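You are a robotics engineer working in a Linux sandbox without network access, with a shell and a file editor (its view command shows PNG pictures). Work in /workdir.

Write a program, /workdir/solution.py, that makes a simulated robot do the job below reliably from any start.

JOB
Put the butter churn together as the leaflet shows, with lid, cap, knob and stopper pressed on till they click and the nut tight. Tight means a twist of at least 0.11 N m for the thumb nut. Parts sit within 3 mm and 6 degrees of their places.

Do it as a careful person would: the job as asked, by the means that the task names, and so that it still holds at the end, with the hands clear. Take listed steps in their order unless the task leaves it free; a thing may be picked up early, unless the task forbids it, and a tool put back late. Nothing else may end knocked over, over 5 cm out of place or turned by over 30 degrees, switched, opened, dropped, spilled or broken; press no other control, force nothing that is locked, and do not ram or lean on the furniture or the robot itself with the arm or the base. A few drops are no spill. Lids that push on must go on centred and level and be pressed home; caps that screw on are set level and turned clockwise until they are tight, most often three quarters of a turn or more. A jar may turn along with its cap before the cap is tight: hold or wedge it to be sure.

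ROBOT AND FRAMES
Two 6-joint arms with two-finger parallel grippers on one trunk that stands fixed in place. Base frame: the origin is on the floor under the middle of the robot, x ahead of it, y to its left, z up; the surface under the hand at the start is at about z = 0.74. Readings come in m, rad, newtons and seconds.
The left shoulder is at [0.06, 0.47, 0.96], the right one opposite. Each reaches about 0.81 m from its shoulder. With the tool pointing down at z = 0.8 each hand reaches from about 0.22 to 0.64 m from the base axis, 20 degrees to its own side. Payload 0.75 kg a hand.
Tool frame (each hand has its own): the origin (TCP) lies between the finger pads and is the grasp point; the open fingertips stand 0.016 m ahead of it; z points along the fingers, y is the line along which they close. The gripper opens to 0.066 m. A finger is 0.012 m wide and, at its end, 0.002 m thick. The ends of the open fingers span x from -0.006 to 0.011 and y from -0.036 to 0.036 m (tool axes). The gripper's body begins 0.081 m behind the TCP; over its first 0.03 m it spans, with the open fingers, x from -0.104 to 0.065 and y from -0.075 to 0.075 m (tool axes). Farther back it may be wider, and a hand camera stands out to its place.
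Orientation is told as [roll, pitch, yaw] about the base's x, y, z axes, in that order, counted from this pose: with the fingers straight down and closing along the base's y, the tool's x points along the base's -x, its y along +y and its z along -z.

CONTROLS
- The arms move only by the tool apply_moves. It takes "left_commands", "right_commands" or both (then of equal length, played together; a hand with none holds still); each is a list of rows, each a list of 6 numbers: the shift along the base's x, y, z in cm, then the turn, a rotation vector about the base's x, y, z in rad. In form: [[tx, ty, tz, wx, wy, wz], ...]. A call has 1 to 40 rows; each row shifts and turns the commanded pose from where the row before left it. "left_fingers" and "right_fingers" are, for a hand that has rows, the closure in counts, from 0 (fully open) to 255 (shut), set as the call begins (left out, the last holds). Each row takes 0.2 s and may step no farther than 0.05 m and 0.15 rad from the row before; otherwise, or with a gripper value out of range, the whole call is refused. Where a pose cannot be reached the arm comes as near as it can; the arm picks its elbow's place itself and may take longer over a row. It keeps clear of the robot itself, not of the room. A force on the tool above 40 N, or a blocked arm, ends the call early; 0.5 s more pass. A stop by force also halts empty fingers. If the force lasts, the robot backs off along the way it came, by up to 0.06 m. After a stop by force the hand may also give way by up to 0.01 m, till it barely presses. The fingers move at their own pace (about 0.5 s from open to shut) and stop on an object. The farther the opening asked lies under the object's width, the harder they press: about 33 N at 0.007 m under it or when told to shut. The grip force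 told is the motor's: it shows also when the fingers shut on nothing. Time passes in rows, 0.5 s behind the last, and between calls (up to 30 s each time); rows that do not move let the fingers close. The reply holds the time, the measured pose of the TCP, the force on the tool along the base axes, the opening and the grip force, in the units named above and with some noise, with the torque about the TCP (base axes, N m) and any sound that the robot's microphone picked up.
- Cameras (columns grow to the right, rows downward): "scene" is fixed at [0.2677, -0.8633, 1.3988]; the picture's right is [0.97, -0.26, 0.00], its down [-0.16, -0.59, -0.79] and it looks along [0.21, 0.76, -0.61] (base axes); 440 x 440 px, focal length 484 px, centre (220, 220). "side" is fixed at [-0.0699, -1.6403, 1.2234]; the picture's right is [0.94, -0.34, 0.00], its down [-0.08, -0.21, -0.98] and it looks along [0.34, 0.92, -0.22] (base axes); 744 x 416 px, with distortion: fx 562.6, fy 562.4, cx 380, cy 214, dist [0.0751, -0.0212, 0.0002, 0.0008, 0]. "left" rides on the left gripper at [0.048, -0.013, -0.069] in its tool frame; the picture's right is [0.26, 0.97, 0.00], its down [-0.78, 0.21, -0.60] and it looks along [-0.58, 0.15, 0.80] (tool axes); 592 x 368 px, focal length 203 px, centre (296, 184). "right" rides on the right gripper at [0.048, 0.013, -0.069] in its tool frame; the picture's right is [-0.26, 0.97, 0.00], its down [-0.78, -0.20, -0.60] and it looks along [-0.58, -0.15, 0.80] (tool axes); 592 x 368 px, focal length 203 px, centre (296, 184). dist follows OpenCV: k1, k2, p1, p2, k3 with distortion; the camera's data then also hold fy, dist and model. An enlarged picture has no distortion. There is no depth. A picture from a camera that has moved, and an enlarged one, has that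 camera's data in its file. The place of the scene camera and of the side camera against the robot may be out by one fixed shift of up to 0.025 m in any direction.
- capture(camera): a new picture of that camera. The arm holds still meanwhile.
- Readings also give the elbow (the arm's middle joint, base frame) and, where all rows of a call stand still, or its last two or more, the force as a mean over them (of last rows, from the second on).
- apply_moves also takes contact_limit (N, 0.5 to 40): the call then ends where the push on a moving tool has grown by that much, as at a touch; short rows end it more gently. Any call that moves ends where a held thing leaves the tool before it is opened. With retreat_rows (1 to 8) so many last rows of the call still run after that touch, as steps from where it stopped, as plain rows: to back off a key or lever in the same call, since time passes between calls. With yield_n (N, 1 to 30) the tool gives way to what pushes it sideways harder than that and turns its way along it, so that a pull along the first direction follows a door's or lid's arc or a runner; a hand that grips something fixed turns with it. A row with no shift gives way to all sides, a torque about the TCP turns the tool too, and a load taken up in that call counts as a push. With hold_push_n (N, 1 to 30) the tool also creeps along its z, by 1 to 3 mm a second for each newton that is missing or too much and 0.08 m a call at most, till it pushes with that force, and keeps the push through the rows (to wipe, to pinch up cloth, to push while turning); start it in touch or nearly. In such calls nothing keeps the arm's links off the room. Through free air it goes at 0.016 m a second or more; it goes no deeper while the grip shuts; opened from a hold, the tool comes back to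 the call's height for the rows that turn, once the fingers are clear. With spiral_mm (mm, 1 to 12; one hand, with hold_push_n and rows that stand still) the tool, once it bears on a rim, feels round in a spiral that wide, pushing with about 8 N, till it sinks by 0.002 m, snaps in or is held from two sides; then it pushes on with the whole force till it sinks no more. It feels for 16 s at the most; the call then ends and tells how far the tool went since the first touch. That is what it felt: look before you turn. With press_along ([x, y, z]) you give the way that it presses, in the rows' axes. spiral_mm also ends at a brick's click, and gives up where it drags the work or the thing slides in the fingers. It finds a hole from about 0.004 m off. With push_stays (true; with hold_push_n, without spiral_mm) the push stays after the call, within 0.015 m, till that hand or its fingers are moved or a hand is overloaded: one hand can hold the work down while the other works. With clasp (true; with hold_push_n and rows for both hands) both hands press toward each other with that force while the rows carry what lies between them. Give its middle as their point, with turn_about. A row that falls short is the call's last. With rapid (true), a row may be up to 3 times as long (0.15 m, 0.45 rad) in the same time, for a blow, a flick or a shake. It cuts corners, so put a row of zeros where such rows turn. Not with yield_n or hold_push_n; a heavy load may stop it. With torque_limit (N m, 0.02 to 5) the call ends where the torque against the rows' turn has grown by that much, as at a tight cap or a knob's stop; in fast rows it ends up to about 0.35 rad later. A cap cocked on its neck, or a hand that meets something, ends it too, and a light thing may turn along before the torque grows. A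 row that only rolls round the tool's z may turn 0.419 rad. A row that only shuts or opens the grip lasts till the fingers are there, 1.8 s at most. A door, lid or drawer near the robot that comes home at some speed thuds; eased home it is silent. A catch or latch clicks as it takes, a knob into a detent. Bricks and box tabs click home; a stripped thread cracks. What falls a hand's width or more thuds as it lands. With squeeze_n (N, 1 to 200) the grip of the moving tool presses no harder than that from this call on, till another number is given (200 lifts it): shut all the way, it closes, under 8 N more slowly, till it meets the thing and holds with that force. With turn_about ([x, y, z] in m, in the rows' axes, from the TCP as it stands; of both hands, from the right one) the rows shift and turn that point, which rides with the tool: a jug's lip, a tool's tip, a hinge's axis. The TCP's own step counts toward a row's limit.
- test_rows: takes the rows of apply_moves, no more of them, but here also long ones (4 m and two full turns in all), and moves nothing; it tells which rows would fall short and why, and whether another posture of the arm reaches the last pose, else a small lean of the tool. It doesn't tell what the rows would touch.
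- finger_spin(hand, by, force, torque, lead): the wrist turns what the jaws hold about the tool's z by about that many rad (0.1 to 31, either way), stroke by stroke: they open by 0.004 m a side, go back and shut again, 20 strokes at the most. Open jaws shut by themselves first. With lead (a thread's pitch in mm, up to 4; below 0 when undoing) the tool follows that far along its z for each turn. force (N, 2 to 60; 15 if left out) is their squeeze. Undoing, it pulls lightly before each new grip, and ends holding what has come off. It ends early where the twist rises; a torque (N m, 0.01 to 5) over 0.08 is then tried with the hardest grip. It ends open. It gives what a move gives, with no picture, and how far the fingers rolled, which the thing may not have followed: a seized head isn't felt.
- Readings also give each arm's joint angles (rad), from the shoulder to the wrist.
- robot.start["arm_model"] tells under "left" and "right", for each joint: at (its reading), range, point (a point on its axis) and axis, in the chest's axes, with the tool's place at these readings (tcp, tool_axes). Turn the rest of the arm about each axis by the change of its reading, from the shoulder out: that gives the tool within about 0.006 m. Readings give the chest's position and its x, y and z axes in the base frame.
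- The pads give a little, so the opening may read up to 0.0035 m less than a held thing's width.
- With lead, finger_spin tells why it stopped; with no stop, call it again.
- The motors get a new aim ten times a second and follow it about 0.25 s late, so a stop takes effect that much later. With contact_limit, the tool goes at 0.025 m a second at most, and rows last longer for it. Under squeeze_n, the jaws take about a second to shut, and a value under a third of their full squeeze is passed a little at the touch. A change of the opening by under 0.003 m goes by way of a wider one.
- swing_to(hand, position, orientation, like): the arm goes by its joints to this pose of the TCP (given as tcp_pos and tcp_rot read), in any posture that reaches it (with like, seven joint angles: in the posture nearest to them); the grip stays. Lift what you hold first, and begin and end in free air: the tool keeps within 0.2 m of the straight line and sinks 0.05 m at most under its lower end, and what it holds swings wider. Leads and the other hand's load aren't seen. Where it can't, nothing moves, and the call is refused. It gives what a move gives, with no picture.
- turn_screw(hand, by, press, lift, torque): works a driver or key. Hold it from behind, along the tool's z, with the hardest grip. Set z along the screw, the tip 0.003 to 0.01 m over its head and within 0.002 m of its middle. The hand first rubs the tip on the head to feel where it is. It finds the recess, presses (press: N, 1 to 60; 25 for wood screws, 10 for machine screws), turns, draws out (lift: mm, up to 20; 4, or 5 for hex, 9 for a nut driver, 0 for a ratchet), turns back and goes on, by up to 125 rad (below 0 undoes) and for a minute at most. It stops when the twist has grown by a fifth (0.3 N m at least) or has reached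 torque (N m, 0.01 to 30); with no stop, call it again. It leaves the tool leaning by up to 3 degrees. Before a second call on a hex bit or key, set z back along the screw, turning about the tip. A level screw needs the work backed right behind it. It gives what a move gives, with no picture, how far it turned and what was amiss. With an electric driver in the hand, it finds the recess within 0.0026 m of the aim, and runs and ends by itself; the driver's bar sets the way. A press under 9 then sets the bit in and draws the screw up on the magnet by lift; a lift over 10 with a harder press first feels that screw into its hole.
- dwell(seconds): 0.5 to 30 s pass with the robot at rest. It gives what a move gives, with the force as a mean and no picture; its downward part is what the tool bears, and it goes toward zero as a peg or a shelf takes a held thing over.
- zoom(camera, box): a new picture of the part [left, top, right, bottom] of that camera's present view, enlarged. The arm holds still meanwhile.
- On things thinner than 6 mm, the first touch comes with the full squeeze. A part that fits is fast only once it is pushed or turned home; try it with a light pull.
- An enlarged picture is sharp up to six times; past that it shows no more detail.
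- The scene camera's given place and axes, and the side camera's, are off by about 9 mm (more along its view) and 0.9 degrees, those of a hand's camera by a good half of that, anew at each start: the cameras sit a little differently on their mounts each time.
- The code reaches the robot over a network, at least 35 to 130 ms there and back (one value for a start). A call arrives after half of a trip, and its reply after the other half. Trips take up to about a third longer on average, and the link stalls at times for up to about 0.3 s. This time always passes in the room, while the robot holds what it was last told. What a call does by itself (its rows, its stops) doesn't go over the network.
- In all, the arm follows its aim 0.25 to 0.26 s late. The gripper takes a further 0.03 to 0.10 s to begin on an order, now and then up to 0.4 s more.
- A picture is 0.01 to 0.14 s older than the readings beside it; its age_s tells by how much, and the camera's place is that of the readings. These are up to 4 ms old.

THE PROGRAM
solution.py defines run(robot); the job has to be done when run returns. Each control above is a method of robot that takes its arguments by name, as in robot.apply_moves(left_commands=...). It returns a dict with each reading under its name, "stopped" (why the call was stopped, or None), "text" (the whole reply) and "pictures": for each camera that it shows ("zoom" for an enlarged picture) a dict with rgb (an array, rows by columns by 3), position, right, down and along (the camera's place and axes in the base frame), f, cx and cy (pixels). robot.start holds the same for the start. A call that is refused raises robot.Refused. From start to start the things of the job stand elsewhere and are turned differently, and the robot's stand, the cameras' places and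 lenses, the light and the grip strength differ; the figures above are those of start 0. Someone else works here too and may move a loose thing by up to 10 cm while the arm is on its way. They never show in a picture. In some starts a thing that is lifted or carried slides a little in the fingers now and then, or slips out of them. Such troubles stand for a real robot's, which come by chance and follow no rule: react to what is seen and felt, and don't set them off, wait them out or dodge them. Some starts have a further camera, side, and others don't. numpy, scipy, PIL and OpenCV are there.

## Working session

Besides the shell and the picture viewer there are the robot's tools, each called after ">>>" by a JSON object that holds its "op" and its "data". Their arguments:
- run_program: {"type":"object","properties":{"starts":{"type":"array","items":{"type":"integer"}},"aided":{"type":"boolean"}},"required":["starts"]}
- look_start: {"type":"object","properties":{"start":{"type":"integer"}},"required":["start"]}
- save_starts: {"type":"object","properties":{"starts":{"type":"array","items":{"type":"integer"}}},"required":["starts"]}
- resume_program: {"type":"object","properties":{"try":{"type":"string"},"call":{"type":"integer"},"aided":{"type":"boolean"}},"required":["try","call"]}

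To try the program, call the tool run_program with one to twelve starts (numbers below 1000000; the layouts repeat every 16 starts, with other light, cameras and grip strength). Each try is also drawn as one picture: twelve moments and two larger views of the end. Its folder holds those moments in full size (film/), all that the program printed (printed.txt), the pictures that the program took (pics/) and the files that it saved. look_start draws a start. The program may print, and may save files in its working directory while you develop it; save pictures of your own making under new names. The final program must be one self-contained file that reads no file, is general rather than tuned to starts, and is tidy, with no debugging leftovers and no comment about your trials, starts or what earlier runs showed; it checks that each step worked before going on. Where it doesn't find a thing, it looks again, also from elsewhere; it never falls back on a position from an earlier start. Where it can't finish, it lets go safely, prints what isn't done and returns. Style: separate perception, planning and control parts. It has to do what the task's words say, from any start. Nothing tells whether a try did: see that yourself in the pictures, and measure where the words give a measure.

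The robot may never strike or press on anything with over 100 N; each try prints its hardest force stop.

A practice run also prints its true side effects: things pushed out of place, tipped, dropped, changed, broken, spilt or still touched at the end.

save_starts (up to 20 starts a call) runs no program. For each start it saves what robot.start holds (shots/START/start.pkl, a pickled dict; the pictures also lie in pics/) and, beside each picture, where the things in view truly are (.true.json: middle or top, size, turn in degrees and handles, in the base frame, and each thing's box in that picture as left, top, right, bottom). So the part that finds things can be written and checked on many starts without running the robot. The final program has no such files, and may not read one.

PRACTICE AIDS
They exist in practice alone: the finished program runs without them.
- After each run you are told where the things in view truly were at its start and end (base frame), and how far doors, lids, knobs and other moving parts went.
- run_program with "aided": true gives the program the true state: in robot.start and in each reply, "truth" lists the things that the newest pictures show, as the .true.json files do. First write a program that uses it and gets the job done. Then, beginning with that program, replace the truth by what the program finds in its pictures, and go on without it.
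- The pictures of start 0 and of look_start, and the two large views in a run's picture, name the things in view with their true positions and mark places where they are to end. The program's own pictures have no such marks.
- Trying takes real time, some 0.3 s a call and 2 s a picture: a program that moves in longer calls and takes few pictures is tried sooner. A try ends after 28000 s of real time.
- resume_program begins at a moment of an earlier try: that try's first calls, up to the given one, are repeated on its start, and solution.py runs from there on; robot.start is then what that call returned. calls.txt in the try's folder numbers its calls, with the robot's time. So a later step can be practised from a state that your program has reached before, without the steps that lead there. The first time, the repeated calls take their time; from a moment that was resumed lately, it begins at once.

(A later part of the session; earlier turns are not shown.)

```bash
cd /workdir; cat src/e_control.py src/d_plan.py; sed -n 305,318p src/g_job.py
```

```text
# =============================================================================
# Control
# =============================================================================

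class Setback(Exception):
    """A step has not worked."""


class Missing(Setback):
    """A part is not where it was."""

    def __init__(self, part):
        super().__init__(f"the {part.name} is not where it was")
        self.part = part


class InTheWay(Setback):
    """A part has to be put aside first."""

    def __init__(self, part):
        super().__init__(f"the {part.name} is in the way")
        self.part = part


# A picture in which nothing shows can also end a step by way of an empty array or a singular matrix.
MISHAPS = (Setback, ValueError, LookupError, cv2.error)
FULL_SQUEEZE, SOFT_SQUEEZE, LIGHT_SQUEEZE = 200, 10, 5  # N


class Link:
    """The robot's controls. A refusal becomes a setback. The clicks that are heard are counted, less the pops
    with which parts come loose again."""

    def __init__(self, robot):
        self.robot, self.start, self.clicks = robot, robot.start, 0

    def __getattr__(self, control):
        def call(**arguments):
            try:
                reply = getattr(self.robot, control)(**arguments)
            except self.robot.Refused as refusal:
                raise Setback(f"{control} was refused: {refusal}") from refusal
            heard = str(reply.get("heard"))
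            self.clicks += heard.count("snap") + heard.count("click") - heard.count("pop")
            return reply

        return call


class Arm:
    """One arm with its soft, sticking joints.

    A joint comes to rest off its command by its sag under gravity and by a dead
    band on the side it came from. Paths are commanded that much ahead, and what
    still differs is trimmed away by the readings.
    """

    STIFFNESS = np.array([43.0, 265.0, 227.0, 10.4, 37.0, 10.4])

    def __init__(self, robot, hand):
        self.robot, self.hand = robot, hand
        self.body = Kinematics(robot.start, hand)
        self.burden = NO_BURDEN
        self.take(robot.start)
        self.start_afresh()

    def take(self, reply):
        key = self.hand + "_"
        self.q = self.body.joints_of(reply[key + "joint angles"])
        self.notice(pose(reply[key + "tcp_pos"],
                         Rotation.from_euler("xyz", reply[key + "tcp_rot"]).as_matrix() @ TOOL_DOWN))
        self.width = reply[key + "grip_width"]
        self.twisting = -float(np.dot(reply[key + "moment"], self.tool[:3, 2]))
        self.force = np.array(reply[key + "contact_force"])
        self.reply = reply

    def notice(self, tool):
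        q = self.body.solve(tool)
        self.tool, self.q = tool, self.q if q is None else q

    def joints_for(self, tool):
        q = self.body.solve(tool)
        if q is None:
            raise Setback(f"the {self.hand} arm cannot reach that far")
        return q

    def start_afresh(self):
        """Takes the robot's command, which it does not tell, to be what holds the bare arm where it is."""
        self.way = np.zeros(6)
        self.shift, self.twist = np.zeros(3), np.eye(3)
        self.command = self.body.forward(self.q + self.sag_and_band(self.q, NO_BURDEN)[0])

    def sag_and_band(self, q, burden):
        load = self.body.torques(q, burden)
        return (-load * [0, 0.0038, 0.0017, 0.012, 0.009, 0],
                np.abs(load) * [0, 0.0017, 0.0017, 0, 0, 0] + [0.0019, 0.0085, 0, 0.0017, 0.0038, 0.002])

    def command_for(self, q, push=None):
        sag, band = self.sag_and_band(q, self.burden)
        ahead = q + sag + self.way * band
        if push is not None:
            ahead += self.body.jacobian(q).T @ push / self.STIFFNESS
        ahead[2] = max(ahead[2], self.body.crook + 0.05)
        command = self.body.forward(ahead)
        return pose(command[:3, 3] + self.shift, self.twist @ command[:3, :3])

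    def play(self, commands, opening=None, **options):
        """Sends commanded poses as rows, splitting too long a step; tells whether a torque limit ended them."""
        rows = []
        for command in commands:
            shift = command[:3, 3] - self.command[:3, 3]
            twist = turn_vector(command[:3, :3] @ self.command[:3, :3].T)
            count = int(max(norm(shift) / 0.048, norm(twist) / 0.145)) + 1
            rows += [[float(v) for v in np.r_[shift * 100, twist] / count]] * count
            self.command = command
        if opening is not None:
            options[self.hand + "_fingers"] = int(np.clip(round(255 * (1 - opening / FULL_OPENING)), 0, 255))
            options.setdefault("squeeze_n", FULL_SQUEEZE)
        for first in range(0, len(rows), 40):
            self.take(self.robot.apply_moves(**{self.hand + "_commands": rows[first:first + 40]}, **options))
            if self.reply["stopped"]:
                self.start_afresh()
                if "torque" not in self.reply["stopped"]:
                    raise Setback(self.reply["stopped"])
                return True
        return False

    def follow(self, joints, **options):
        commands, last = [], self.q
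        for q in joints:
            moving = np.abs(q - last) > 0.0007
            self.way = np.where(moving, np.sign(q - last), self.way)
            last = np.where(moving, q, last)
            commands.append(self.command_for(q))
        return self.play(commands, **options)

    def line(self, start, goal, pace):
        distance, angle = gap(start, goal)
        count = int(max(distance / pace, angle / min(0.12, 8 * pace))) + 1
        shares = np.arange(1, count + 1) / count
        shares = np.r_[0.3 / count, shares[:-1], 1 - 0.4 / count, 1 - 0.12 / count, 1]
        return [self.joints_for(between(start, goal, share)) for share in shares]

    def move(self, *goals, pace=0.03, **options):
        joints, start = [], self.tool
        for goal in goals:
            joints += self.line(start, goal, pace)
            start = goal
        return self.follow(joints, **options)

    def learn(self, goal, gain):
        self.shift += gain * (goal[:3, 3] - self.tool[:3, 3])
        self.twist = turn(gain * turn_vector(goal[:3, :3] @ self.tool[:3, :3].T)) @ self.twist

    def rebase(self):
        """Takes the present command to be the right one for where the arm is."""
        model = self.command_for(self.q)
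        self.shift += self.command[:3, 3] - model[:3, 3]
        self.twist = self.command[:3, :3] @ model[:3, :3].T @ self.twist

    def ease_in(self, goal, onward=-Z, run_up=0.008):
        """Backs off and runs onto the goal, so that no joint has to break loose on the last millimetres."""
        q, behind = self.joints_for(goal), self.joints_for(shifted(goal, -onward * run_up))
        way = np.where(q - behind < -0.002, -1.0, 1.0)
        behind = q - way * np.maximum(np.abs(q - behind), [0.004, 0.012, 0.01, 0.006, 0.008, 0.008])
        self.way = -way
        back = self.command_for(behind)
        self.way = way
        end = self.command_for(q)
        self.play([back] * 2 + [between(back, end, share) for share in (0.35, 0.6, 0.8, 0.93, 1, 1)])
        self.learn(goal, 0.55)

    def relax(self, **options):
        """Commands the place where the arm is: it then neither leans on anything nor creeps on while it waits."""
        self.way = np.zeros(6)
        end = self.command_for(self.q)
        self.play([between(self.command, end, share) for share in (0.3, 0.6, 0.85, 1)], **options)

    def press(self, force, rows=6, hold=2, **options):
        """Bears down from where the arm is; each joint is commanded ahead by its share of the load."""
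        q, push = self.q.copy(), np.r_[0, 0, -force, 0, 0, 0]
        rates = np.linalg.solve(self.body.jacobian(q), np.r_[-Z, 0, 0, 0])
        self.way = np.where(np.abs(rates) > 0.3, np.sign(rates), 0)
        end = self.command_for(q, push)
        return self.play([between(self.command, end, k / rows) for k in range(1, rows + 1)] + [end] * hold, **options)

    def roll(self, angle, step=0.14, sink=0.0, **options):
        """Turns the wrist alone; sink is how far the tool goes along its fingers meanwhile."""
        count = int(abs(angle) / step) + 1
        self.way[5] = np.sign(angle)
        places = [self.q + np.eye(6)[5] * angle * k / count for k in range(count + 1)]
        models = [self.command_for(q) for q in places]
        shift = self.command[:3, 3] - models[0][:3, 3]
        twist = self.command[:3, :3] @ models[0][:3, :3].T
        return self.play([pose(model[:3, 3] + shift + self.tool[:3, 2] * sink * k / count, twist @ model[:3, :3])
                          for k, model in enumerate(models)][1:], **options)

    def grip(self, opening, rows=4, **options):
        return self.play([self.command] * rows, opening, **options)


# =============================================================================
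# Planning
# =============================================================================

def lattice(low, high, step):
    """Points on the faces of a box given in mm."""
    axes = [np.linspace(a, b, 2 + int((b - a) / step)) for a, b in zip(low, high)]
    points = np.array(list(itertools.product(*axes)))
    return points[np.any((points == low) | (points == high), axis=1)] * MM


HAND_BODY = np.vstack([lattice((-22, -75, -111), (22, 75, -81), 24), lattice((38, -30, -105), (76, 30, -75), 24),
                       lattice((45, -30, -75), (64, 30, -56), 24), lattice((-104, -22, -140), (-20, 22, -95), 24),
                       lattice((-30, -35, -225), (30, 35, -111), 36)])


def finger_points(opening):
    rings = np.array([finger_ring(z, opening, side) for side in (-1, 1)
                      for z in (16, 10, 3, -5, -14, -24, -36, -48, -62)])
    return np.vstack([rings, (rings + np.roll(rings, 1, axis=1)) / 2]).reshape(-1, 3) * MM


class Room:
    """Where the parts are believed to be, and how much space is left round them.

    The hands keep off the robot's stand and off all that lies behind the farthest part, where the leaflet leans.
    """

    STAND_FRONT, STAND_TOP, BACK_SLOPE = 0.17, 0.85, 0.45

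    def __init__(self):
        self.places, self.last_seen, self.built, self.done = {}, {}, [], []
        self.back, self.boards = 0.6, np.zeros((0, 2))

    def update(self, part, frame):
        """Notes a part's place; the parts of the churn move together."""
        if part in self.built:
            change = frame @ inverse(self.places[part])
            for other in self.built:
                self.places[other] = change @ self.places[other]
        self.places[part] = frame
        self.back = max(self.back, carry(frame, part.hull)[:, 0].max() + 0.035)

    def add(self, part):
        if part not in self.built:
            self.built.append(part)

    def snaps(self):
        return [part for part in self.built if part in SNAPS]

    def lose(self, part, point):
        self.places.pop(part, None)
        self.built = [other for other in self.built if other is not part]
        self.last_seen[part] = np.array(point)

    def note_boards(self, spots):
        self.boards = np.unique(np.round(np.vstack([self.boards, spots]), 2), axis=0)

    def neighbours(self, part, point, distance):
        return [other for other, frame in self.places.items()
                if other is not part and norm((frame[:3, 3] - point)[:2]) < distance + other.size / 2]

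    def riders(self, part):
        return {other: np.array(place) * MM for other, place in RIDERS.get(part, {}).items() if other in self.done}

    def shape_of(self, part):
        """The part's shape with all that is fast on it, which helps to measure it."""
        return part.shape.joined([(other.shape, place) for other, place in self.riders(part).items()])

    def seat(self, part, spin=0.0):
        return self.places[SEATS[part][0]] @ seat_of(part, spin)

    def over_jar(self, point):
        return JAR in self.built and norm((point - self.places[JAR][:3, 3])[:2]) < 0.07

    def top_of_churn(self):
        return max(part.highest(self.places[part]) for part in self.built)

    def clearance(self, points, without=()):
        """The least distance from the points to anything but the table."""
        least = min(np.min(np.maximum(points[:, 0] - self.STAND_FRONT, points[:, 2] - self.STAND_TOP)),
                    np.min(self.back + self.BACK_SLOPE * (points[:, 2] - TABLE) - points[:, 0]))
        for part, frame in self.places.items():
            local = (points - frame[:3, 3]) @ frame[:3, :3]
            local = local[np.abs(local - part.middle).max(axis=1) < part.size + 0.06]
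            if len(local) and part not in without:
                least = min(least, part.distance(local))
        return float(least)

    def hand_clearance(self, hand, opening, without=(), floor=TABLE):
        """The space round the fingers, and that round the hand's body less what it needs beyond them."""
        body = carry(hand, HAND_BODY)
        return min(self.clearance(carry(hand, finger_points(opening)), without),
                   self.clearance(body) - 0.006, body[:, 2].min() - floor - 0.002)

    def in_the_way(self, points, shift):
        """The parts that the points would come close to if they were shifted."""
        swept = np.vstack([points + shift * share for share in np.linspace(0, 1, 2 + int(norm(shift) / 0.02))])
        return [part for part, frame in self.places.items() if part.distance(carry(inverse(frame), swept))
                < min(0.03 if part is PADDLE else 0.015, part.distance(carry(inverse(frame), points)) - 0.002)]

    def board_cover(self, spot, shift, radius):
        """How many square centimetres of board a disc would run onto if it were shifted from a spot."""
        ahead = self.boards - spot
        along = np.clip(ahead @ shift / max(shift @ shift, 1e-9), 0, 1)
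        return int(np.sum((np.linalg.norm(ahead - along[:, None] * shift, axis=1) < radius)
                          & (np.linalg.norm(ahead, axis=1) > radius)))

    def distance(self, part, spot):
        return np.linalg.norm(carry(self.places[part], part.hull)[:, :2] - spot, axis=1).min()

    def free_spot(self, spots, wanted):
        """The first of the spots on the table that has the wanted radius free, or else the roomiest."""
        return max(spots, key=lambda spot: min([wanted] + [self.distance(part, spot) for part in self.places]))


class Grip:
    """A way to take a part: the tool's pose in its frame, with the fingers leaning about the line they close on.

    The nut is held near the axis of the wrist, all else in the middle of the fingertips, and the paddle's shaft
    the deeper the more it crosses them. Unless a grip is ready, the part has to be set down and taken anew,
    which the paddle on its narrow foot would hardly stand.
    """

    def __init__(self, part, hold, spin, lean, penalty):
        self.part, self.width, self.opening = part, hold.width, max(hold.width + 0.022, 0.036)
        self.ready = penalty < 0.6 and part.allows(lean, DEG)
        self.cost = penalty + 2 * abs(lean) + 0.5 * (lean != 0) + 10 * (part is PADDLE and not self.ready)
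        rotation = turn(Z * spin) @ turn(Y * lean) @ TOOL_DOWN
        point = hold.point + Z * (24 if part is PADDLE else 4) * MM * abs(np.sin(lean))
        if part is JAR:
            point = turn(Z * spin) @ point
        tips = NUT_GRIP if part is NUT and lean == 0 else FINGERTIP - Z * 6 * MM * abs(np.sin(lean)) * (part is PADDLE)
        self.pose = pose(point - rotation @ tips, rotation)

    def fouls(self):
        """Whether the shut fingers would meet more of the part than the place where they hold it."""
        return self.part is not JAR and self.part.distance(carry(self.pose, finger_points(self.width + 0.002))) < 0


def all_grips(part, frame, outward):
    """The grips on a part; those on a round one start from the way it leans, or else from a way outward."""
    way = frame[:3, :3].T @ (Z if frame[2, 2] < np.cos(8 * DEG) else outward)
    for hold in part.holds:
        for spin, penalty in hold.turns or [(heading(way) + angle, 0) for angle in np.arange(0, 360, 10) * DEG]:
            for lean in np.arange(-150, 151, 5) * DEG:
                if (frame[2, :3] @ (np.cos(spin), np.sin(spin), 0)) * np.sin(lean) + frame[2, 2] * np.cos(lean) > 0.5:
                    yield Grip(part, hold, spin, lean, penalty)


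def standoff(part, frame, hand, space):
    """The pose straight above the hand's at which the fingertips leave that much space over the part."""
    return shifted(hand, Z * max(0.005, part.highest(frame) + space - carry(hand, FINGERTIP)[2]))


def meshing_turns(gear_turn, side):
    """Turns of the wheel on the lid at which its teeth mesh, with the crank over the lid, to one side of the filler."""
    pitch = 2 * np.pi / WHEEL_TEETH
    tooth = wrap(gear_turn + np.pi / GEAR_TEETH, 2 * np.pi / GEAR_TEETH)
    turns = pitch / 2 - tooth * GEAR_TEETH / WHEEL_TEETH + pitch * np.arange(WHEEL_TEETH)
    return [np.pi + angle for angle in turns if 38 * DEG < side * wrap(angle) < 66 * DEG]


def route(body, room, start, goal, points, partner, floor, margin=0.03):
    """Joint angles along a way between two tool poses, or None if there is no clear one.

    The points that ride with the tool keep off the room, off the other hand's points and above the floor.
    """
    first, last = body.solve(start), body.solve(goal)
    partner = cKDTree(partner)

    def space(q):
        _, places, tool = body.chain(q)
        riding = carry(tool, points)
        forearm = places[2] + np.linspace(0, 1, 7)[:, None] * (places[3] - places[2])
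        return min(room.clearance(riding), room.clearance(forearm) - 0.035,
                   partner.query(riding, distance_upper_bound=0.05)[0].min() - 0.01)

    def height(q):
        return carry(body.forward(q), points)[:, 2].min() - floor + margin

    def steps(a, b):
        ends = [body.forward(q) for q in (a, b)]
        distance, angle = gap(*ends)
        elbow_step = 0.04 if min(map(body.slack, ends)) < 0.045 else 0.1
        count = int(max(distance / 0.02, angle / 0.1, np.abs(a - b).max() / 0.1, abs(a[2] - b[2]) / elbow_step)) + 1
        return [a + (b - a) * k / count for k in range(1, count + 1)]

    def raised(tool, level, reach):
        place = body.shoulder + turn(Z * body.bearing(tool[:3, 3])) @ X * min(reach, body.reach(tool[:3, 3]))
        return body.solve(pose([*place[:2], max(level, tool[2, 3])], tool[:3, :3]), 0.02)

    def length(way):
        return sum(gap(body.forward(a), body.forward(b))[0] + 0.02 for a, b in zip(way, way[1:]))

    def lack_at(q):
        """Near its ends a way may be as tight as they are."""
        at = body.forward(q)[:3, 3]
        return max(min(margin, *(left[k] - 0.003 + 0.3 * norm((at - end)[:2]) for end, left in ends)) - measure(q)
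                   for k, measure in enumerate((space, height)))

    ends = [(body.forward(q)[:3, 3], (space(q), height(q))) for q in (first, last)]
    ways = [[first, last]]
    for level, reach in itertools.product(np.arange(0.80, 1.16, 0.04), (1.0, 0.56, 0.5, 0.42, 0.33, 0.25)):
        a, b = raised(start, level, reach), raised(goal, level, reach)
        ways += [[first, *vias, last] for vias in ([a], [b], [a, b]) if all(q is not None for q in vias)]
    best, best_lack = None, 0.6 * margin
    for way in sorted(ways, key=length):
        joints, lack = [q for a, b in zip(way, way[1:]) for q in steps(a, b)], 0.0
        for q in joints:
            lack = max(lack, lack_at(q))
            if lack >= best_lack:
                break
        if lack < best_lack:
            best, best_lack = joints, lack
        if lack <= 0:
            break
    if best_lack > 0: log('route lacks', round(best_lack, 4))  #dev
    return best
                    raise
        return False

    def confirm(self, hand, part, height=1.8 * MM):
        """Counts a part to the churn if it is seen in its seat."""
        if not self.sits(hand, part, height):
            raise Setback(f"the {part.name} does not sit in its place")
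        self.room.add(part)

    def press_from_above(self, part):
        """Presses a part with the fingertips: the bare lid round its bearing, later on its post."""
        hand, point, opening = self.worker, Z * part.height, 0.005
        if part is LID and GEAR in self.room.built:
            point = point + np.array([POST, 0, 1.5 * (NUT in self.room.built)]) * MM
```

```bash
cd /workdir; cat src/dev.py; cat tmp/off.py; cat tmp/sum.sh; cat tmp/edit1.py | head -30; ls runs | tail -30
```

```text
import pickle, time, os, io, traceback
np.set_printoptions(suppress=True, linewidth=200, precision=2)
LOG=open('log.txt','w') if os.path.exists('.link') else None
DEV={'n':0,'robot':None,'truth':{},'t':0,'calls':0}
def log(*a): print(f"[{DEV['calls']} {DEV['t']:.0f}s]",*a,file=LOG,flush=True)
class Spy:
    def __init__(s,r): s.r=r; s.start=r.start; s.Refused=r.Refused; DEV['robot']=s; s.note(r.start)
    def note(s,x):
        for t in x.get('truth',[]):
            if 'yaw' in t and 'board' not in t['name']: DEV['truth'][t['name'].split()[-1]]=t
        DEV['t']=x.get('time',DEV['t'])
        return x
    def __getattr__(s,k):
        f=getattr(s.r,k)
        def g(**kw):
            x=s.note(f(**kw)); DEV['calls']+=1
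            if x.get('stopped') or x.get('heard'): log('  >',k,x.get('stopped'),'HEARD',x.get('heard'))
            return x
        return g
def TR(*names):
    for n in names:
        t=DEV['truth'].get(n)
        if t: log('   truth',n,t['centre'],t.get('yaw'),'tilt',t.get('tilt'),t.get('foot_top_z'))
def TD(part,frame):
    t=DEV['truth'].get(part.name)
    if not t: return ''
    c=carry(frame,part.middle+(X*.0153 if part is WHEEL else 0))
    return f"err{((c-t['centre'])*1e3).round().astype(int)} T{t.get('tilt')}"
def SHOW(view,shape,fit):
    DEV['n']+=1
    if not LOG: return
    im=(255*(view.rgb/255.)**.8).astype(np.uint8)
    _,px,n=view.edges(shape,fit.frame)
    for p,m in zip(px,n):
        t=np.array([m[1],-m[0]])*1.2
        cv2.line(im,tuple(((p-t)*16).round().astype(int)),tuple(((p+t)*16).round().astype(int)),(255,0,255),1,cv2.LINE_AA,4)
    cv2.putText(im,f"{DEV['n']} c{DEV['calls']} s{fit.score:.2f} c{fit.colour:.2f} n{fit.count}",(4,im.shape[0]-6),0,.6,(255,255,0),2)
    cv2.imwrite(f"v{DEV['n']:03d}.jpg",im[...,::-1],[1,80])
    if DEV.get('keep'): pickle.dump((view.rgb,view.f,view.centre,view.camera,view.screens and [(s.__dict__,f) for s,f in view.screens],shape.__dict__,fit.frame,fit.score),open(f"v{DEV['n']:03d}.pkl",'wb'))
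def SURVEY(view,patch,hand):
    if not LOG or not view: return
    cv2.imwrite(f"s{DEV['calls']:03d}.jpg",view.rgb[...,::-1],[1,85])
    pickle.dump(dict(rgb=view.rgb,f=view.f,centre=view.centre,camera=view.camera,hand=view.hand,width=hand.arm.width,patch=patch,truth=DEV['truth']),open(f"s{DEV['calls']:03d}.pkl",'wb'))
def fmt(T): return f"{(T[:3,3]*1e3).round(1)} tilt {angle_between(T[:3,2],Z)/DEG:.1f} yaw {heading(T[:3,0])/DEG:.1f}"
BYNAME={p.name:p for p in PARTS}
class Pick(pickle.Pickler):
    def persistent_id(s,o): return o.name if isinstance(o,Part) else None
class Unpick(pickle.Unpickler):
    def persistent_load(s,n): return BYNAME[n]
def checkpoint(name,job):
    st={'room':job.room.__dict__,'dev':{k:DEV[k] for k in('truth','calls','n')},'start':dict(DEV['robot'].start),'clicks':job.link.clicks,
        'job':{k:v for k,v in job.__dict__.items() if k not in('link','room','hands','scout','worker') and not callable(v)},'worker':job.hands.index(job.worker),
        'H':[dict(arm={a:b for a,b in h.arm.__dict__.items() if a not in('robot','body')},mount=h.camera.mount,errors=h.camera.errors,cov=h.camera.covariance,part=h.part,held=h.held,grip=None) for h in job.hands]}
    Pick(open(f'ck_{name}.pkl','wb')).dump(st); log('CHECKPOINT',name,'call',DEV['calls'],f'cpu {time.process_time():.0f}')
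def DEVJOB(job,robot):
    if RESUME:
        st=Unpick(open(RESUME,'rb')).load(); robot.start=st['start']; DEV.update(st['dev']); job=Job(robot)
        job.room.__dict__.update(st['room']); job.__dict__.update(st['job']); job.link.clicks=st['clicks']; job.worker=job.hands[st['worker']]
        for h,d in zip(job.hands,st['H']):
            h.arm.__dict__.update(d['arm']); h.camera.mount=d['mount']; h.camera.errors=d.get('errors',np.zeros(6)); h.camera.covariance=d.get('cov',h.camera.covariance); h.part=d['part']; h.held=d['held']
        job.prepare=lambda:None
    if UNTIL=='survey': job.work=lambda:job.attempt(job.prepare); job.withdraw=lambda:None
    if UNTIL in BYNAME:
        global checkpoint; ck=checkpoint
        def checkpoint(name,job):
            ck(name,job)
            if name==UNTIL: raise Setback('until '+name)
    if UNTIL=='views':
        job.scout.find=lambda parts:[job.scout.survey(p,0.0) for p in Scout.PATCHES+Scout.FRONT]; job.work=lambda:job.attempt(job.prepare); job.withdraw=lambda:None
    return job
def FINAL(job): log('END',[p.name for p in job.room.done],f'cpu {time.process_time():.0f}')
import sys,glob,pickle,time,types
sys.path.insert(0,'/workdir')
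from solution import *
import solution as S
def loadjob(path):
    S.RESUME=path; S.UNTIL=''
    st=Unpick(open(path,'rb')).load()
    r=types.SimpleNamespace(start=st['start'],Refused=KeyError)
    return DEVJOB(Job(r),r)
if __name__=='__main__':
  for ck,part in (('runs/036_start9/ck_lid.pkl',GEAR),('runs/036_start5/ck_nut.pkl',KNOB)):
    job=loadjob(ck); fr=job.room.places[part]; print(fmt(fr),job.room.back)
    for h in job.hands:
        G=h.grips(part,fr); print(h.name,len(G),h.best_grip(part)[0])
        for c,g in G[:8]:
            way=[fr@g,fr@g@pose(-Z*.025),fr@standoff(part,g,.028)]
            op=h.opening_for(part)
            print('  ',round(c,2),round(angle_between((fr@g)[:3,2],-Z)/DEG),h.joints(fr@g),[round(job.room.clearance(carry(w,finger_points(op)),[part])*1e3) for w in way],[round(job.room.clearance(carry(w,HAND_BODY))*1e3) for w in way],round(carry(way[0],HAND_BODY)[:,2].min(),3),h.can_reach(way[-1]))
#!/bin/bash
for f in /workdir/runs/$1_start*/log.txt; do echo "$(basename $(dirname $f)): $(grep '=====\|HEARD\|SETBACK\|SECURE\|END' $f | sed 's/.*=====/|/; s/\[\([0-9]*\) .*passed its limit.*/\1 FORCE/; s/\[\([0-9]*\) .*left the tool.*HEARD/\1 LOST/; s/\[\([0-9]*\) .*HEARD None//; s/\[\([0-9]*\) .*HEARD/\1/; s/\[\([0-9]*\) .*SETBACK/\1 !/; s/.*\(SECURE\)/\1/; s/.*END.*cpu/END cpu/' | tr '\n' ' ' | sed 's/  */ /g' | cut -c1-600)"; done
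def sub(path, *pairs):
    s = open('/workdir/src/' + path).read()
    for a, b in pairs:
        assert s.count(a) == 1, (path, s.count(a), a)
        s = s.replace(a, b)
    open('/workdir/src/' + path, 'w').write(s)
050_start54
050_start56
050_start57
050_start58
050_start61
050_start62
051_start19
051_start49
051_start53
051_start54
051_start57
051_start61
051_start64
051_start66
051_start68
051_start71
051_start74
051_start75
052_start101
052_start102
052_start103
052_start104
052_start106
052_start108
052_start110
052_start111
052_start112
052_start113
052_start114
052_start115
```

```bash
cd /workdir; cat src/c3_eye.py; sed -n '/===== lid/,/===== /p' runs/051_start53/log.txt | cut -c1-230 | head -150
```

```text
def colour_share(shape, frame, view):
    """How well the picture's colours agree with the shape's materials."""
    spots, materials = shape.patches(carry(inverse(frame), view.eye))
    spots = carry(frame, spots)
    seen = view.shows(spots)
    if not seen.any():
        return 0.5
    pixels = view.project(spots[seen]).astype(np.float32)[None]
    colours = cv2.remap(cv2.blur(view.rgb, (3, 3)), pixels, None, cv2.INTER_LINEAR)
    return float(material_maps(colours)[materials[seen], 0, np.arange(seen.sum())].mean())


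def best_fit(shape, guesses, view, radius, freedom, depths=(0,), keep=4):
    """Searches a view round the guesses, nearer and farther too, and fits the likeliest."""
    size = float(np.ptp(shape.creases[:, :3], axis=0).max())
    grain = float(np.clip(size / 50, 0.4 * MM, 1.3 * MM))
    middle = shape.creases[:, :3].mean(axis=0)
    guesses = [shifted(guess, unit(carry(guess, middle) - view.eye) * depth) for guess in guesses for depth in depths]
    if size > 0.11 and radius > 0.007:
        guesses += [shifted(guesses[len(depths) // 2], way * share * radius)
                    for share in (0.4, 0.8) for way in circle(8)]
    best = Fit(guesses[0])
    for _, guess in slide(shape, guesses, view, radius, grain)[:keep]:
        fit = fit_pose(shape, guess, [view], max(3.5 * grain, 2 * MM), freedom)
        fit.colour = colour_share(shape, fit.frame, view)
        if fit.merit > best.merit:
            best = fit
    if size > 0.07 and freedom[1] > 0.03:
        best = rocked(shape, best, view, freedom)
    best.shown = best.count / max(len(shape.outline(carry(inverse(best.frame), view.eye))[0]), 1)
    return best


def rocked(shape, fit, view, freedom):
    """A tall or wide thing can fit at its foot and miss at its top: tries it leaning each way."""
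    for lap in range(3):
        start = fit
        for way in circle(6) @ turn(Z * lap):
            other = fit_pose(shape, start.frame @ pose(rotation=turn(way * 2 * DEG)), [view], 3 * MM, freedom)
            if other.score > fit.score + 0.01 and other.count > 0.8 * fit.count:
                fit = other
        if fit is start:
            break
    fit.colour = colour_share(shape, fit.frame, view)
    return fit


def any_stance(part, fit, guess, measure):
    """Where a part does not fit upright, tries whether it leans on an edge or has fallen over."""
    if fit.merit >= SURE or part in (JAR, LID):
        return fit
    frame = fit.frame if fit.merit > 0.2 else guess
    point = carry(frame, Z * part.mark[0])
    uprights = [spun(heading(frame[:3, 0]) + spin * DEG, point - Z * part.mark[0])
                for spin in ((0, 10, -10) if part is GEAR else (0,))]
    stances = [[leaning for upright in uprights for leaning in leaning_poses(part, upright, (14, 28), 10)]]
    stances += [fallen_poses(part, np.r_[point[:2], part.mark[0] + part.lowest(frame)], tilt) for tilt in part.lies]
    for other in map(measure, stances):
        if other.merit > fit.merit + 0.04:
            fit = other
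    return fit


def discounted(part, fit, level=GROUND):
    """Marks down a fit that is mostly hidden, or far off the level on which the part must rest."""
    fit.score *= ramp(fit.shown, 0.2, 0.65) * ramp(abs(part.lowest(fit.frame) - level), 0.045, 0.025)
    return fit


def settled(part, fit, level=GROUND):
    fit.frame = shifted(fit.frame, Z * (level - part.lowest(fit.frame)))
    return fit


def search(part, surveys, known, mistaken, level=GROUND):
    """The best fit of a part in the surveys, away from the known parts and from places that have proved wrong."""
    known = {other: frame for other, frame in known.items() if other is not part}
    radius = 0.012 + 0.1 * part.size

    def measure(view, poses):
        view = copy.copy(view)
        view.screens = view.screens + [(other.shape, frame) for other, frame in known.items()
                                       if norm((frame[:3, 3] - poses[0][:3, 3])[:2]) < other.size + part.size]
        fit = best_fit(part.shape, poses, view, radius, (20 * MM, 0.2, 0.3))
        return settled(part, discounted(part, fit, level), level)

    def is_free(view, point):
        hidden = (other.shape.hides(carry(inverse(frame), [point - Z * 0.01]), carry(inverse(frame), view.eye))[0]
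                  for other, frame in known.items() if other is not JAR)
        return point[0] < FARTHEST and not any(hidden) and all(norm((point - wrong)[:2]) > 0.03 for wrong in mistaken)

    spots = sorted(((strength, survey.view, point) for survey in surveys for strength, point in survey.patches(part)
                    if is_free(survey.view, point)), key=lambda spot: -spot[0])
    tried = []
    for strength, view, point in spots[:12]:
        poses = standing_poses(part, point)
        fit = measure(view, poses)
        if fit.merit >= SURE:
            return fit
        tried.append((strength + fit.merit, view, poses[0], fit))
    best = Fit(pose())
    for _, view, guess, fit in sorted(tried, key=lambda entry: -entry[0])[:5]:
        best = max(best, any_stance(part, fit, guess, partial(measure, view)), key=lambda fit: fit.merit)
        if best.merit >= SURE:
            break
    return best


class HandCamera:
    """The camera on one hand. It measures its own place from the fingers, and the errors of the joints' readings
    from things known to stand upright, so that it can tell where the fingers truly point."""

    ERROR_RANGE, ERROR_DRIFT = np.array([[0, 1, 1, 3, 3, 3], [0, 0.2, 0.2, 0.3, 0.2, 0.1]]) * DEG

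    def __init__(self, robot, arm):
        self.robot, self.arm = robot, arm
        self.blank = View(robot.start["pictures"][arm.hand])
        self.given = inverse(arm.tool) @ self.blank.camera
        self.mount = self.given.copy()
        self.errors, self.covariance = np.zeros(6), np.diag(self.ERROR_RANGE ** 2)

    def joint_axes(self, tool):
        return self.arm.body.chain(self.arm.body.posture(tool))[0]

    def twist(self, tool):
        """The turn from the tool's pose as it is read to the true one."""
        return turn(self.errors @ self.joint_axes(tool))

    def as_read(self, hand):
        tool = hand
        for _ in range(2):
            tool = pose(hand[:3, 3], self.twist(tool).T @ hand[:3, :3])
        return tool

    @property
    def hand(self):
        tool = self.arm.tool
        return pose(tool[:3, 3], self.twist(tool) @ tool[:3, :3])

    def view(self, points=None, margin=0.0, screens=()):
        """A new picture, enlarged to the given points and a margin round them."""
        self.blank.camera = self.hand @ self.mount
        picture = take_picture(self.robot, self.arm.hand, self.blank, points, margin)
        self.arm.notice(camera_pose(picture) @ inverse(self.given))
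        hand = self.hand
        view = View(picture, hand @ self.mount, [(jaws(self.arm.width), hand), *screens])
        view.hand = hand
        return view

    def locate(self, shape, guesses, radius, freedom=(10 * MM, 0.08, 0.2), depths=(0,), screens=(), keep=4):
        """Finds a shape within a radius of the guesses, and looks closer where that pays."""
        corners = shape.creases[::5, :3]
        view = self.view(np.vstack([carry(guess, corners) for guess in guesses]), radius, screens)
        fit = best_fit(shape, guesses, view, radius, freedom, depths, keep)
        if fit.merit > 0.15 and radius > 0.25 * np.ptp(corners, axis=0).max():
            view = self.view(carry(fit.frame, corners), 3 * MM, screens)
            fit = best_fit(shape, [fit.frame], view, 3 * MM, freedom, (-2 * MM, 0, 2 * MM), 2)
        fit.hand = view.hand
        SHOW(view, shape, fit)  #dev
        return fit

    def track(self, shape, frame, screens=(), freedom=(3 * MM, 0.004, 0.003)):
        """Follows a shape whose turn is known and whose place is nearly so, even where little of it shows."""
        view = self.view(carry(frame, shape.creases[::5, :3]), 7 * MM, screens)
        fit = max((fit_pose(shape, frame, [view], search * MM, freedom) for search in (1.5, 4)), key=lambda f: f.score)
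        if fit.score < 0.65:
            slid = best_fit(shape, [frame], view, 9 * MM, freedom, (-4 * MM, 0, 4 * MM))
            fit = slid if slid.score > fit.score + 0.03 and slid.count > 0.6 * fit.count else fit
        fit.colour, fit.hand = colour_share(shape, fit.frame, view), view.hand
        SHOW(view, shape, fit)  #dev
        return fit

    def takes_in(self, points, hand):
        """Whether all the points would be in the picture with the hand in a pose."""
        self.blank.camera, self.blank.screens = hand @ self.mount, []
        return self.blank.shows(points, 10).all()

    def foresee(self, shape, frame, hand, screens=(), point=(0, 0, 0)):
        """How uncertain a point of a shape would be if it were measured with the hand in a pose."""
        self.blank.camera, self.blank.screens = hand @ self.mount, [(jaws(self.arm.width), hand), *screens]
        points, _, normals = self.blank.edges(shape, frame)
        _, rates = edge_misses(self.blank, frame, points, normals, 0.0)
        prior = np.diag(1 / np.repeat((20 * MM, 0.03, 0.1), (3, 2, 1)) ** 2)
        return Fit(frame, spread_of_pose=np.linalg.inv(rates.T @ rates + prior)).doubt(point)

    def level(self, fit, noise):
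        """A Kalman step on the joints' errors, from a thing that stands upright; moves the fit to match."""
        rates, before = self.joint_axes(self.arm.tool)[:, :2].T, self.twist(self.arm.tool)
        covariance = self.covariance + np.diag(self.ERROR_DRIFT ** 2)
        gain = covariance @ rates.T @ np.linalg.inv(rates @ covariance @ rates.T + np.eye(2) * noise ** 2)
        self.errors = self.errors + gain @ turn_vector(turn_onto(fit.frame[:3, 2], Z))[:2]
        self.covariance = covariance - gain @ rates @ covariance
        correction = self.twist(self.arm.tool) @ before.T
        fit.frame, fit.hand = (turned_about(frame, correction, fit.hand[:3, 3]) for frame in (fit.frame, fit.hand))

    def finger_views(self):
        """The fingers as they stand, wide and enlarged, in the tool's frame."""
        tips = carry(self.hand, [FINGERTIP + Y * side * self.arm.width / 2 for side in (-1, 1)])
        views = [self.view(), self.view(tips, 0.018)]
        for view in views:
            view.camera, view.screens = self.given, []
        return [(jaws(self.arm.width), view) for view in views]

    def calibrate(self, sights):
        shapes, views = map(list, zip(*sights))
        guesses = [pose(unit(FINGERTIP - self.given[:3, 3]) * depth) for depth in np.arange(-14, 15, 4) * MM]
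        fit = max((fit_pose(shapes, guess, views, 3 * MM, (6 * MM, 0.01, 0.01), pose())
                   for _, guess in slide(shapes[0], guesses, views[0], 0.016, 0.5 * MM)[:3]), key=lambda f: f.score)
        self.mount = inverse(fit.frame) @ self.given
        log('calib', self.arm.hand, round(fit.score, 2), fit.frame[:3, 3] * 1e3, turn_vector(fit.frame[:3, :3]) / DEG)  #dev
        return fit.score > 0.55


def take_picture(robot, camera, wide, points=None, margin=0.0):
    """The camera's whole picture, or the part of it that holds the points."""
    if points is not None:
        points = np.asarray(points)
        pixels = wide.project(points)
        border = (margin * (1.0 + 0.5 * np.linalg.norm(pixels - wide.centre, axis=1) / wide.f)
                  * np.array([wide.scale(point) for point in points]))[:, None]
        low, high = (np.clip(corner, 0, wide.size) for corner in
                     ((pixels - border).min(axis=0), (pixels + border).max(axis=0)))
        share = max(np.max((high - low) / wide.size), 1 / 6)
        if share < 0.85:
            half = wide.size * share / 2
            middle = np.clip((low + high) / 2, half, wide.size - half)
            box = [int(round(v)) for v in (*(middle - half), *(middle + half))]
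            return robot.zoom(camera=camera, box=box)["pictures"]["zoom"]
    return robot.capture(camera=camera)["pictures"][camera]
[118 183s] ===== lid
[122 191s] sight lid 0.73 0.98 n613 [518.2 370.8 748.2] tilt 0.2 yaw -103.5 v27
[122 191s]   lean left [ 0.    0.18  0.18 -3.48  1.35 -0.51] [-0.31  0.46  1.54  0.13  1.11 -0.08]
[125 194s] sight lid 0.73 0.90 n611 [519.  370.3 747.2] tilt 0.1 yaw -103.4 v28
[125 194s]   lean left [ 0.    0.21  0.21 -3.34  1.31 -0.66] [-0.31  0.56  1.54  0.06  1.03 -0.07]
[127 198s] sight lid 0.69 0.87 n591 [518.4 370.5 747.5] tilt 0.1 yaw -103.4 v29
[127 198s]   lean left [ 0.    0.22  0.22 -3.35  1.33 -0.67] [-0.31  0.62  1.57  0.05  0.93 -0.07]
[127 198s]   miss [-1.04 -0.83 -2.46] 0.2
[129 200s] sight lid 0.68 0.88 n589 [518.5 370.2 747.4] tilt 0.1 yaw -103.3 v30
[129 200s]   lean left [ 0.    0.23  0.23 -3.4   1.34 -0.68] [-0.31  0.62  1.57  0.05  0.92 -0.06]
[129 200s]   miss [-0.68 -1.11 -0.62] 0.4
[131 204s]   gripped 0.0094 20.9 [ 3.8 39.3 48.4] tilt 179.6 yaw -90.2 [-0.31  0.62  1.57  0.06  0.92 -0.06]
[133 206s]   load 0.68 0.84 [ 2.7 37.8 47.6] tilt 179.2 yaw -90.0 0.0094 v31
[135 212s]   load 0.71 0.80 [ 2.8 37.7 47.7] tilt 179.2 yaw -90.0 0.0094 v32
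[136 212s] sight jar 0.79 0.93 n489 [268.1  -2.4 738.7] tilt 0.2 yaw 13.7 v33
[136 212s]   lean left [ 0.    0.27  0.27 -3.27  1.24 -0.73] [-1.07  0.75  0.76  0.08  1.6   0.51]
[137 212s]   INSPECT paddle 0.70 0.97 n323 [ 0.3 -0.   0.4] tilt 0.4 yaw -12.3 v34
[137 212s]    truth paddle [0.271, 0.001, 0.822] 4.0 tilt 0 [0.748, 0.896]
[139 216s] sight jar 0.83 0.50 n272 [269.1  -5.3 738.3] tilt 0.1 yaw 13.8 v35
[139 216s]   lean left [ 0.    0.27  0.27 -3.23  1.24 -0.73] [-1.16  0.62  0.99  0.08  1.5   0.43]
[139 216s] seen [[[268.63  -2.35 868.49]
  [268.15  -2.88 894.86]]

 [[269.22  -5.14 868.27]
  [268.73  -5.67 894.64]]] [269.8   -7.93 868.05] [269.3   -8.46 894.41]
[140 219s]   miss [ 0.38  0.62 -5.98] 0.1
[141 221s]   miss [-0.73 -1.08  1.61] 0.2
[142 221s]   load 0.71 0.81 [ 2.7 37.7 47.9] tilt 179.1 yaw -90.0 0.0094 v36
[143 223s]   miss [ -2.15   0.58 -11.44] 0.1
[144 226s]   miss [-1.6  -0.01 -0.25] 0.2
[145 228s]   miss [-1.15  0.51 -0.13] 0.3
[146 228s]   load 0.71 0.80 [ 2.8 37.6 47.9] tilt 179.0 yaw -90.0 0.0094 v37
[147 230s]   lower 8.0 [ 1.28 -1.12  7.24] [ 0.6 -4.6  6.7]
[148 232s]   lower 8.0 [-0.02 -1.87  4.95] [-0.2 -6.  11.9]
[149 234s]   lower 6.9 [-0.01 -2.96  4.83] [-4.   6.2  6.6]
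[150 234s]   load 0.66 0.83 [ 4.4 40.1 44.8] tilt 176.9 yaw -91.5 0.0099 v38
[150 234s]   REL lid [ 1.9   0.34 -1.19] [271.7  -7.6 866.9] tilt 4.4 yaw -178.3
[150 234s]    truth lid [0.272, 0.001, 0.895] -176.0 tilt 5 [0.862, 0.928]
[150 234s]    truth jar [0.271, 0.001, 0.805] 105.0 tilt 0 [0.74, 0.87]
[150 234s]    truth paddle [0.273, 0.001, 0.822] 4.0 tilt 1 [0.747, 0.897]
[150 234s] SETBACK the lid does not go into the jar 
[150 234s]    truth jar [0.271, 0.001, 0.805] 105.0 tilt 0 [0.74, 0.87]
[150 234s]    truth paddle [0.273, 0.001, 0.822] 4.0 tilt 1 [0.747, 0.897]
[150 234s]    truth gear [0.643, -0.385, 0.753] 85.0 tilt 0 [0.748, 0.757]
[150 234s]    truth wheel [0.435, -0.434, 0.771] -58.0 tilt 0 [0.748, 0.794]
[150 234s]    truth lid [0.272, 0.001, 0.895] -176.0 tilt 5 [0.862, 0.928]
[150 234s]    truth cap [0.441, -0.338, 0.754] 63.0 tilt 0 [0.748, 0.761]
[150 234s]    truth nut [0.643, -0.492, 0.754] -78.0 tilt 0 [0.748, 0.76]
[150 234s]    truth knob [0.6, -0.002, 0.756] 149.0 tilt 0 [0.74, 0.772]
[150 234s]    truth stopper [0.696, -0.327, 0.759] -175.0 tilt 0 [0.748, 0.77]
[150 234s]    truth leaflet [0.829, -0.06, 0.873] -91.0 tilt 0 [0.74, 1.005]
[155 243s]   load 0.68 0.86 [ 4.6 37.6 47.4] tilt 179.2 yaw -92.2 0.0095 v39
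[156 243s] sight jar 0.66 0.50 n157 [271.3 -12.9 737.5] tilt 0.2 yaw 13.8 v40
[156 243s]   lean left [ 0.    0.34  0.34 -3.12  1.29 -0.9 ] [-1.43  0.67  0.9   0.01  1.54  0.18]
[157 243s]   INSPECT paddle 0.67 0.82 n173 [0.2 0.  0.2] tilt 0.3 yaw -11.4 v41
[157 243s]    truth paddle [0.271, 0.001, 0.822] 4.0 tilt 0 [0.748, 0.896]
[159 247s] sight jar 0.54 0.50 n152 [286.   -2.9 730.4] tilt 6.1 yaw 13.9 v42
[159 247s]   lean left [ 0.    0.03  0.03 -8.14  1.08 -0.24] [-1.33  0.59  1.05  0.    1.48  0.29]
[159 247s] seen [[[271.45 -11.67 867.86]
  [272.37 -11.71 894.1 ]]

 [[265.17 -12.1  851.78]
  [265.63 -12.3  878.02]]] [258.9  -12.53 835.69] [258.89 -12.89 861.95]
[160 250s]   miss [ -3.28  -0.35 -16.22] 0.9
[161 252s]   miss [-3.36  0.02 -7.9 ] 1.3
[162 254s]   miss [-1.21  0.02 -3.74] 0.4
[163 256s]   miss [-0.41 -0.46 -2.25] 0.3
[164 256s]   load 0.66 0.75 [ 9.6 42.7 38.2] tilt 166.2 yaw -89.7 0.0108 v43
[164 256s]   miss [ 1.15 -0.39 -4.43] 14.5
[165 259s]   miss [-3.97  0.39 -6.51] 1.0
[166 261s]   miss [-1.71  0.14 -2.18] 0.6
[167 261s]   load 0.63 0.80 [14.5 45.8 28.4] tilt 155.1 yaw -89.5 0.0141 v44
[167 261s]   miss [ 0.97  0.47 -4.6 ] 11.5
[168 264s]   miss [-5.54 -3.81 -3.69] 1.5
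[169 266s]   miss [-5.32 -3.07 -4.08] 1.1
[170 268s]   miss [3.56 5.41 3.03] 0.5
[171 270s]   miss [5.76 3.66 3.83] 1.5
[172 273s]   miss [4.12 3.74 3.36] 1.0
[172 273s] SETBACK the left hand does not come to its place 
[172 273s]    truth jar [0.272, 0.005, 0.806] 109.0 tilt 1 [0.739, 0.873]
[172 273s]    truth paddle [0.276, 0.014, 0.823] 10.0 tilt 9 [0.742, 0.905]
[172 273s]    truth gear [0.643, -0.385, 0.753] 85.0 tilt 0 [0.748, 0.757]
[172 273s]    truth wheel [0.435, -0.434, 0.771] -58.0 tilt 0 [0.748, 0.794]
[172 273s]    truth lid [0.267, 0.006, 0.908] -173.0 tilt 57 [0.839, 0.977]
[172 273s]    truth cap [0.441, -0.338, 0.754] 63.0 tilt 0 [0.748, 0.761]
[172 273s]    truth nut [0.643, -0.492, 0.754] -78.0 tilt 0 [0.748, 0.76]
[172 273s]    truth knob [0.6, -0.002, 0.756] 149.0 tilt 0 [0.74, 0.772]
[172 273s]    truth stopper [0.696, -0.327, 0.759] -175.0 tilt 0 [0.748, 0.77]
[172 273s]    truth leaflet [0.829, -0.06, 0.873] -91.0 tilt 0 [0.74, 1.005]
[177 284s]   load 0.64 0.89 [22.3 38.1 22.9] tilt 140.2 yaw -81.5 0.0059 v45
[179 291s]   lower 4.0 [-3.28  0.76 18.03] [-7.   4.5  3.8]
[180 293s]   lower 4.0 [-2.8   0.84 13.44] [-7.2  4.6  5.2]
[181 295s]   lower 4.0 [-2.83 -0.02  9.52] [-6.7  3.7  7.4]
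[182 296s]   lower 4.0 [-2.72 -0.01  9.06] [-10.5   6.3  14.5]
[184 299s]   opened [-2.5  1.5 -1.1] [278.6 283.2 766.9] 0.0201
[189 309s] sight lid 0.83 0.98 n663 [290.2 219.5 741.8] tilt 4.9 yaw 101.6 v47
[189 309s]   lean left [ 0.   -0.59 -0.59 -4.08  2.95 -1.35] [-0.83 -0.28  2.01  0.15  1.42 -0.07]
[192 314s] sight lid 0.72 0.85 n568 [303.1 236.8 739.4] tilt 0.9 yaw 102.3 v48
[192 314s]   lean left [ 0.   -0.6  -0.6  -3.35  3.41 -1.71] [-0.71  0.16  2.25  0.04  0.73 -0.87]
[194 317s] sight lid 0.67 0.83 n546 [302.  236.7 739.4] tilt 0.2 yaw 102.1 v49
[194 317s]   lean left [ 0.   -0.69 -0.69 -3.13  3.57 -1.59] [-0.71  0.25  2.29  0.05  0.58 -0.88]
[194 317s]   miss [-0.32 -0.15 -1.61] 0.8
[196 320s] sight lid 0.67 0.81 n543 [301.7 236.6 739. ] tilt 0.1 yaw 101.8 v50
[196 320s]   lean left [ 0.   -0.7  -0.7  -3.04  3.57 -1.58] [-0.71  0.26  2.29  0.04  0.57 -0.88]
[196 320s]   miss [ 0.34 -0.86 -0.24] 0.9
[198 323s]   gripped 0.0092 21.6 [  2.3 -37.4  47.9] tilt 179.1 yaw 90.0 [-0.71  0.26  2.29  0.04  0.58 -0.87]
[200 325s]   load 0.62 0.73 [  1.8 -38.   47.5] tilt 178.9 yaw 90.0 0.0092 v51
[203 336s]   load 0.69 0.84 [  1.7 -38.   47.7] tilt 179.0 yaw 90.0 0.0092 v52
[204 336s] sight jar 0.61 0.41 n330 [274.6   1.4 736.9] tilt 0.6 yaw 13.7 v53
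[204 336s]   lean left [ 0.   -0.9  -0.9  -3.56  4.04 -1.67] [-1.05  0.72  0.87  0.03  1.5  -2.6 ]
[205 336s]   INSPECT paddle 0.63 0.96 n288 [ 0.8 -0.6  1.2] tilt 0.5 yaw -7.2 v54
[205 336s]    truth paddle [0.274, 0.004, 0.822] 8.0 tilt 0 [0.748, 0.896]
[207 339s] sight jar 0.86 0.50 n114 [273.7  -0.8 738.5] tilt 0.2 yaw 13.9 v55
[207 339s]   lean left [ 0.   -0.9  -0.9  -3.69  4.06 -1.66] [-1.15  0.61  1.08  0.04  1.4  -2.68]
[207 339s] seen [[[272.71   0.43 867.4 ]
  [272.48   0.57 894.57]]

 [[273.2   -0.99 868.54]
  [273.    -0.84 895.71]]] [273.7   -2.41 869.68] [273.52  -2.26 896.84]
[208 342s]   miss [ 0.17  0.1  -4.33] 0.6
[209 344s]   miss [0.54 1.39 2.56] 0.5
[210 346s]   miss [0.24 0.61 1.06] 0.3
[211 346s]   load 0.69 0.77 [  1.7 -37.8  47.7] tilt 179.0 yaw 90.0 0.0092 v56
[212 349s]   miss [  1.05  -0.65 -17.82] 0.5
[213 351s]   miss [ 2.32  0.42 -8.82] 1.0
[214 353s]   miss [ 1.76  0.23 -5.11] 0.7
[215 356s]   miss [-0.12 -0.3  -2.11] 0.4
[218 356s]   load 0.62 0.73 [  4.  -45.5  32.2] tilt 163.6 yaw 87.6 0.0123 v59
[218 356s]   miss [-0.23 -2.17 -6.19] 17.3
[219 361s]   miss [0.52 2.92 1.05] 0.7
[220 363s]   miss [0.46 2.92 1.37] 0.6
[221 365s]   miss [0.44 2.81 1.25] 0.4
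[222 368s]   miss [0.68 2.76 1.74] 0.5
[223 370s]   miss [1.06 1.44 1.03] 0.2
[224 370s]   load 0.63 0.80 [  5.1 -40.1  38.5] tilt 173.0 yaw 89.0 0.01 v60
[224 370s]   miss [ 0.53  1.75 -0.95] 11.4
[225 372s]   miss [-1.7  -7.65  2.9 ] 0.9
[226 375s]   miss [-0.64 -2.06  2.13] 0.4
[227 377s]   miss [-1.68 -1.91  4.75] 0.6
[228 379s]   miss [-1.07 -1.33  2.33] 0.5
[229 379s]   load 0.64 0.87 [  8.7 -37.9  41.1] tilt 173.6 yaw 93.4 0.0093 v61
[230 382s]   lower 8.0 [-2.05 -2.04  1.76] [  3.1 -11.5  11.4]
[231 383s]   lower 3.8 [-1.86 -2.22  2.34] [  3.2 -15.   -0.5]
[232 383s]   load 0.67 0.83 [  9.2 -37.8  40.7] tilt 173.9 yaw 94.6 0.0093 v62
[232 383s]   REL lid [-0.39 -2.32 -6.36] [273.3  -4.7 863.3] tilt 0.1 yaw 178.8
[232 383s]    truth lid [0.275, 0.003, 0.892] -180.0 tilt 0 [0.863, 0.921]
[232 383s]    truth jar [0.274, 0.003, 0.805] 111.0 tilt 0 [0.74, 0.87]
[232 383s]    truth paddle [0.274, 0.003, 0.822] 13.0 tilt 0 [0.748, 0.896]
[234 387s]   opened [ 1.4 -2.3 -0.6] [234.1  -3.2 905.4] 0.02
[237 397s] sight lid 0.73 1.00 n485 [271.8  -3.8 863.5] tilt 0.5 yaw 179.0 v63
```

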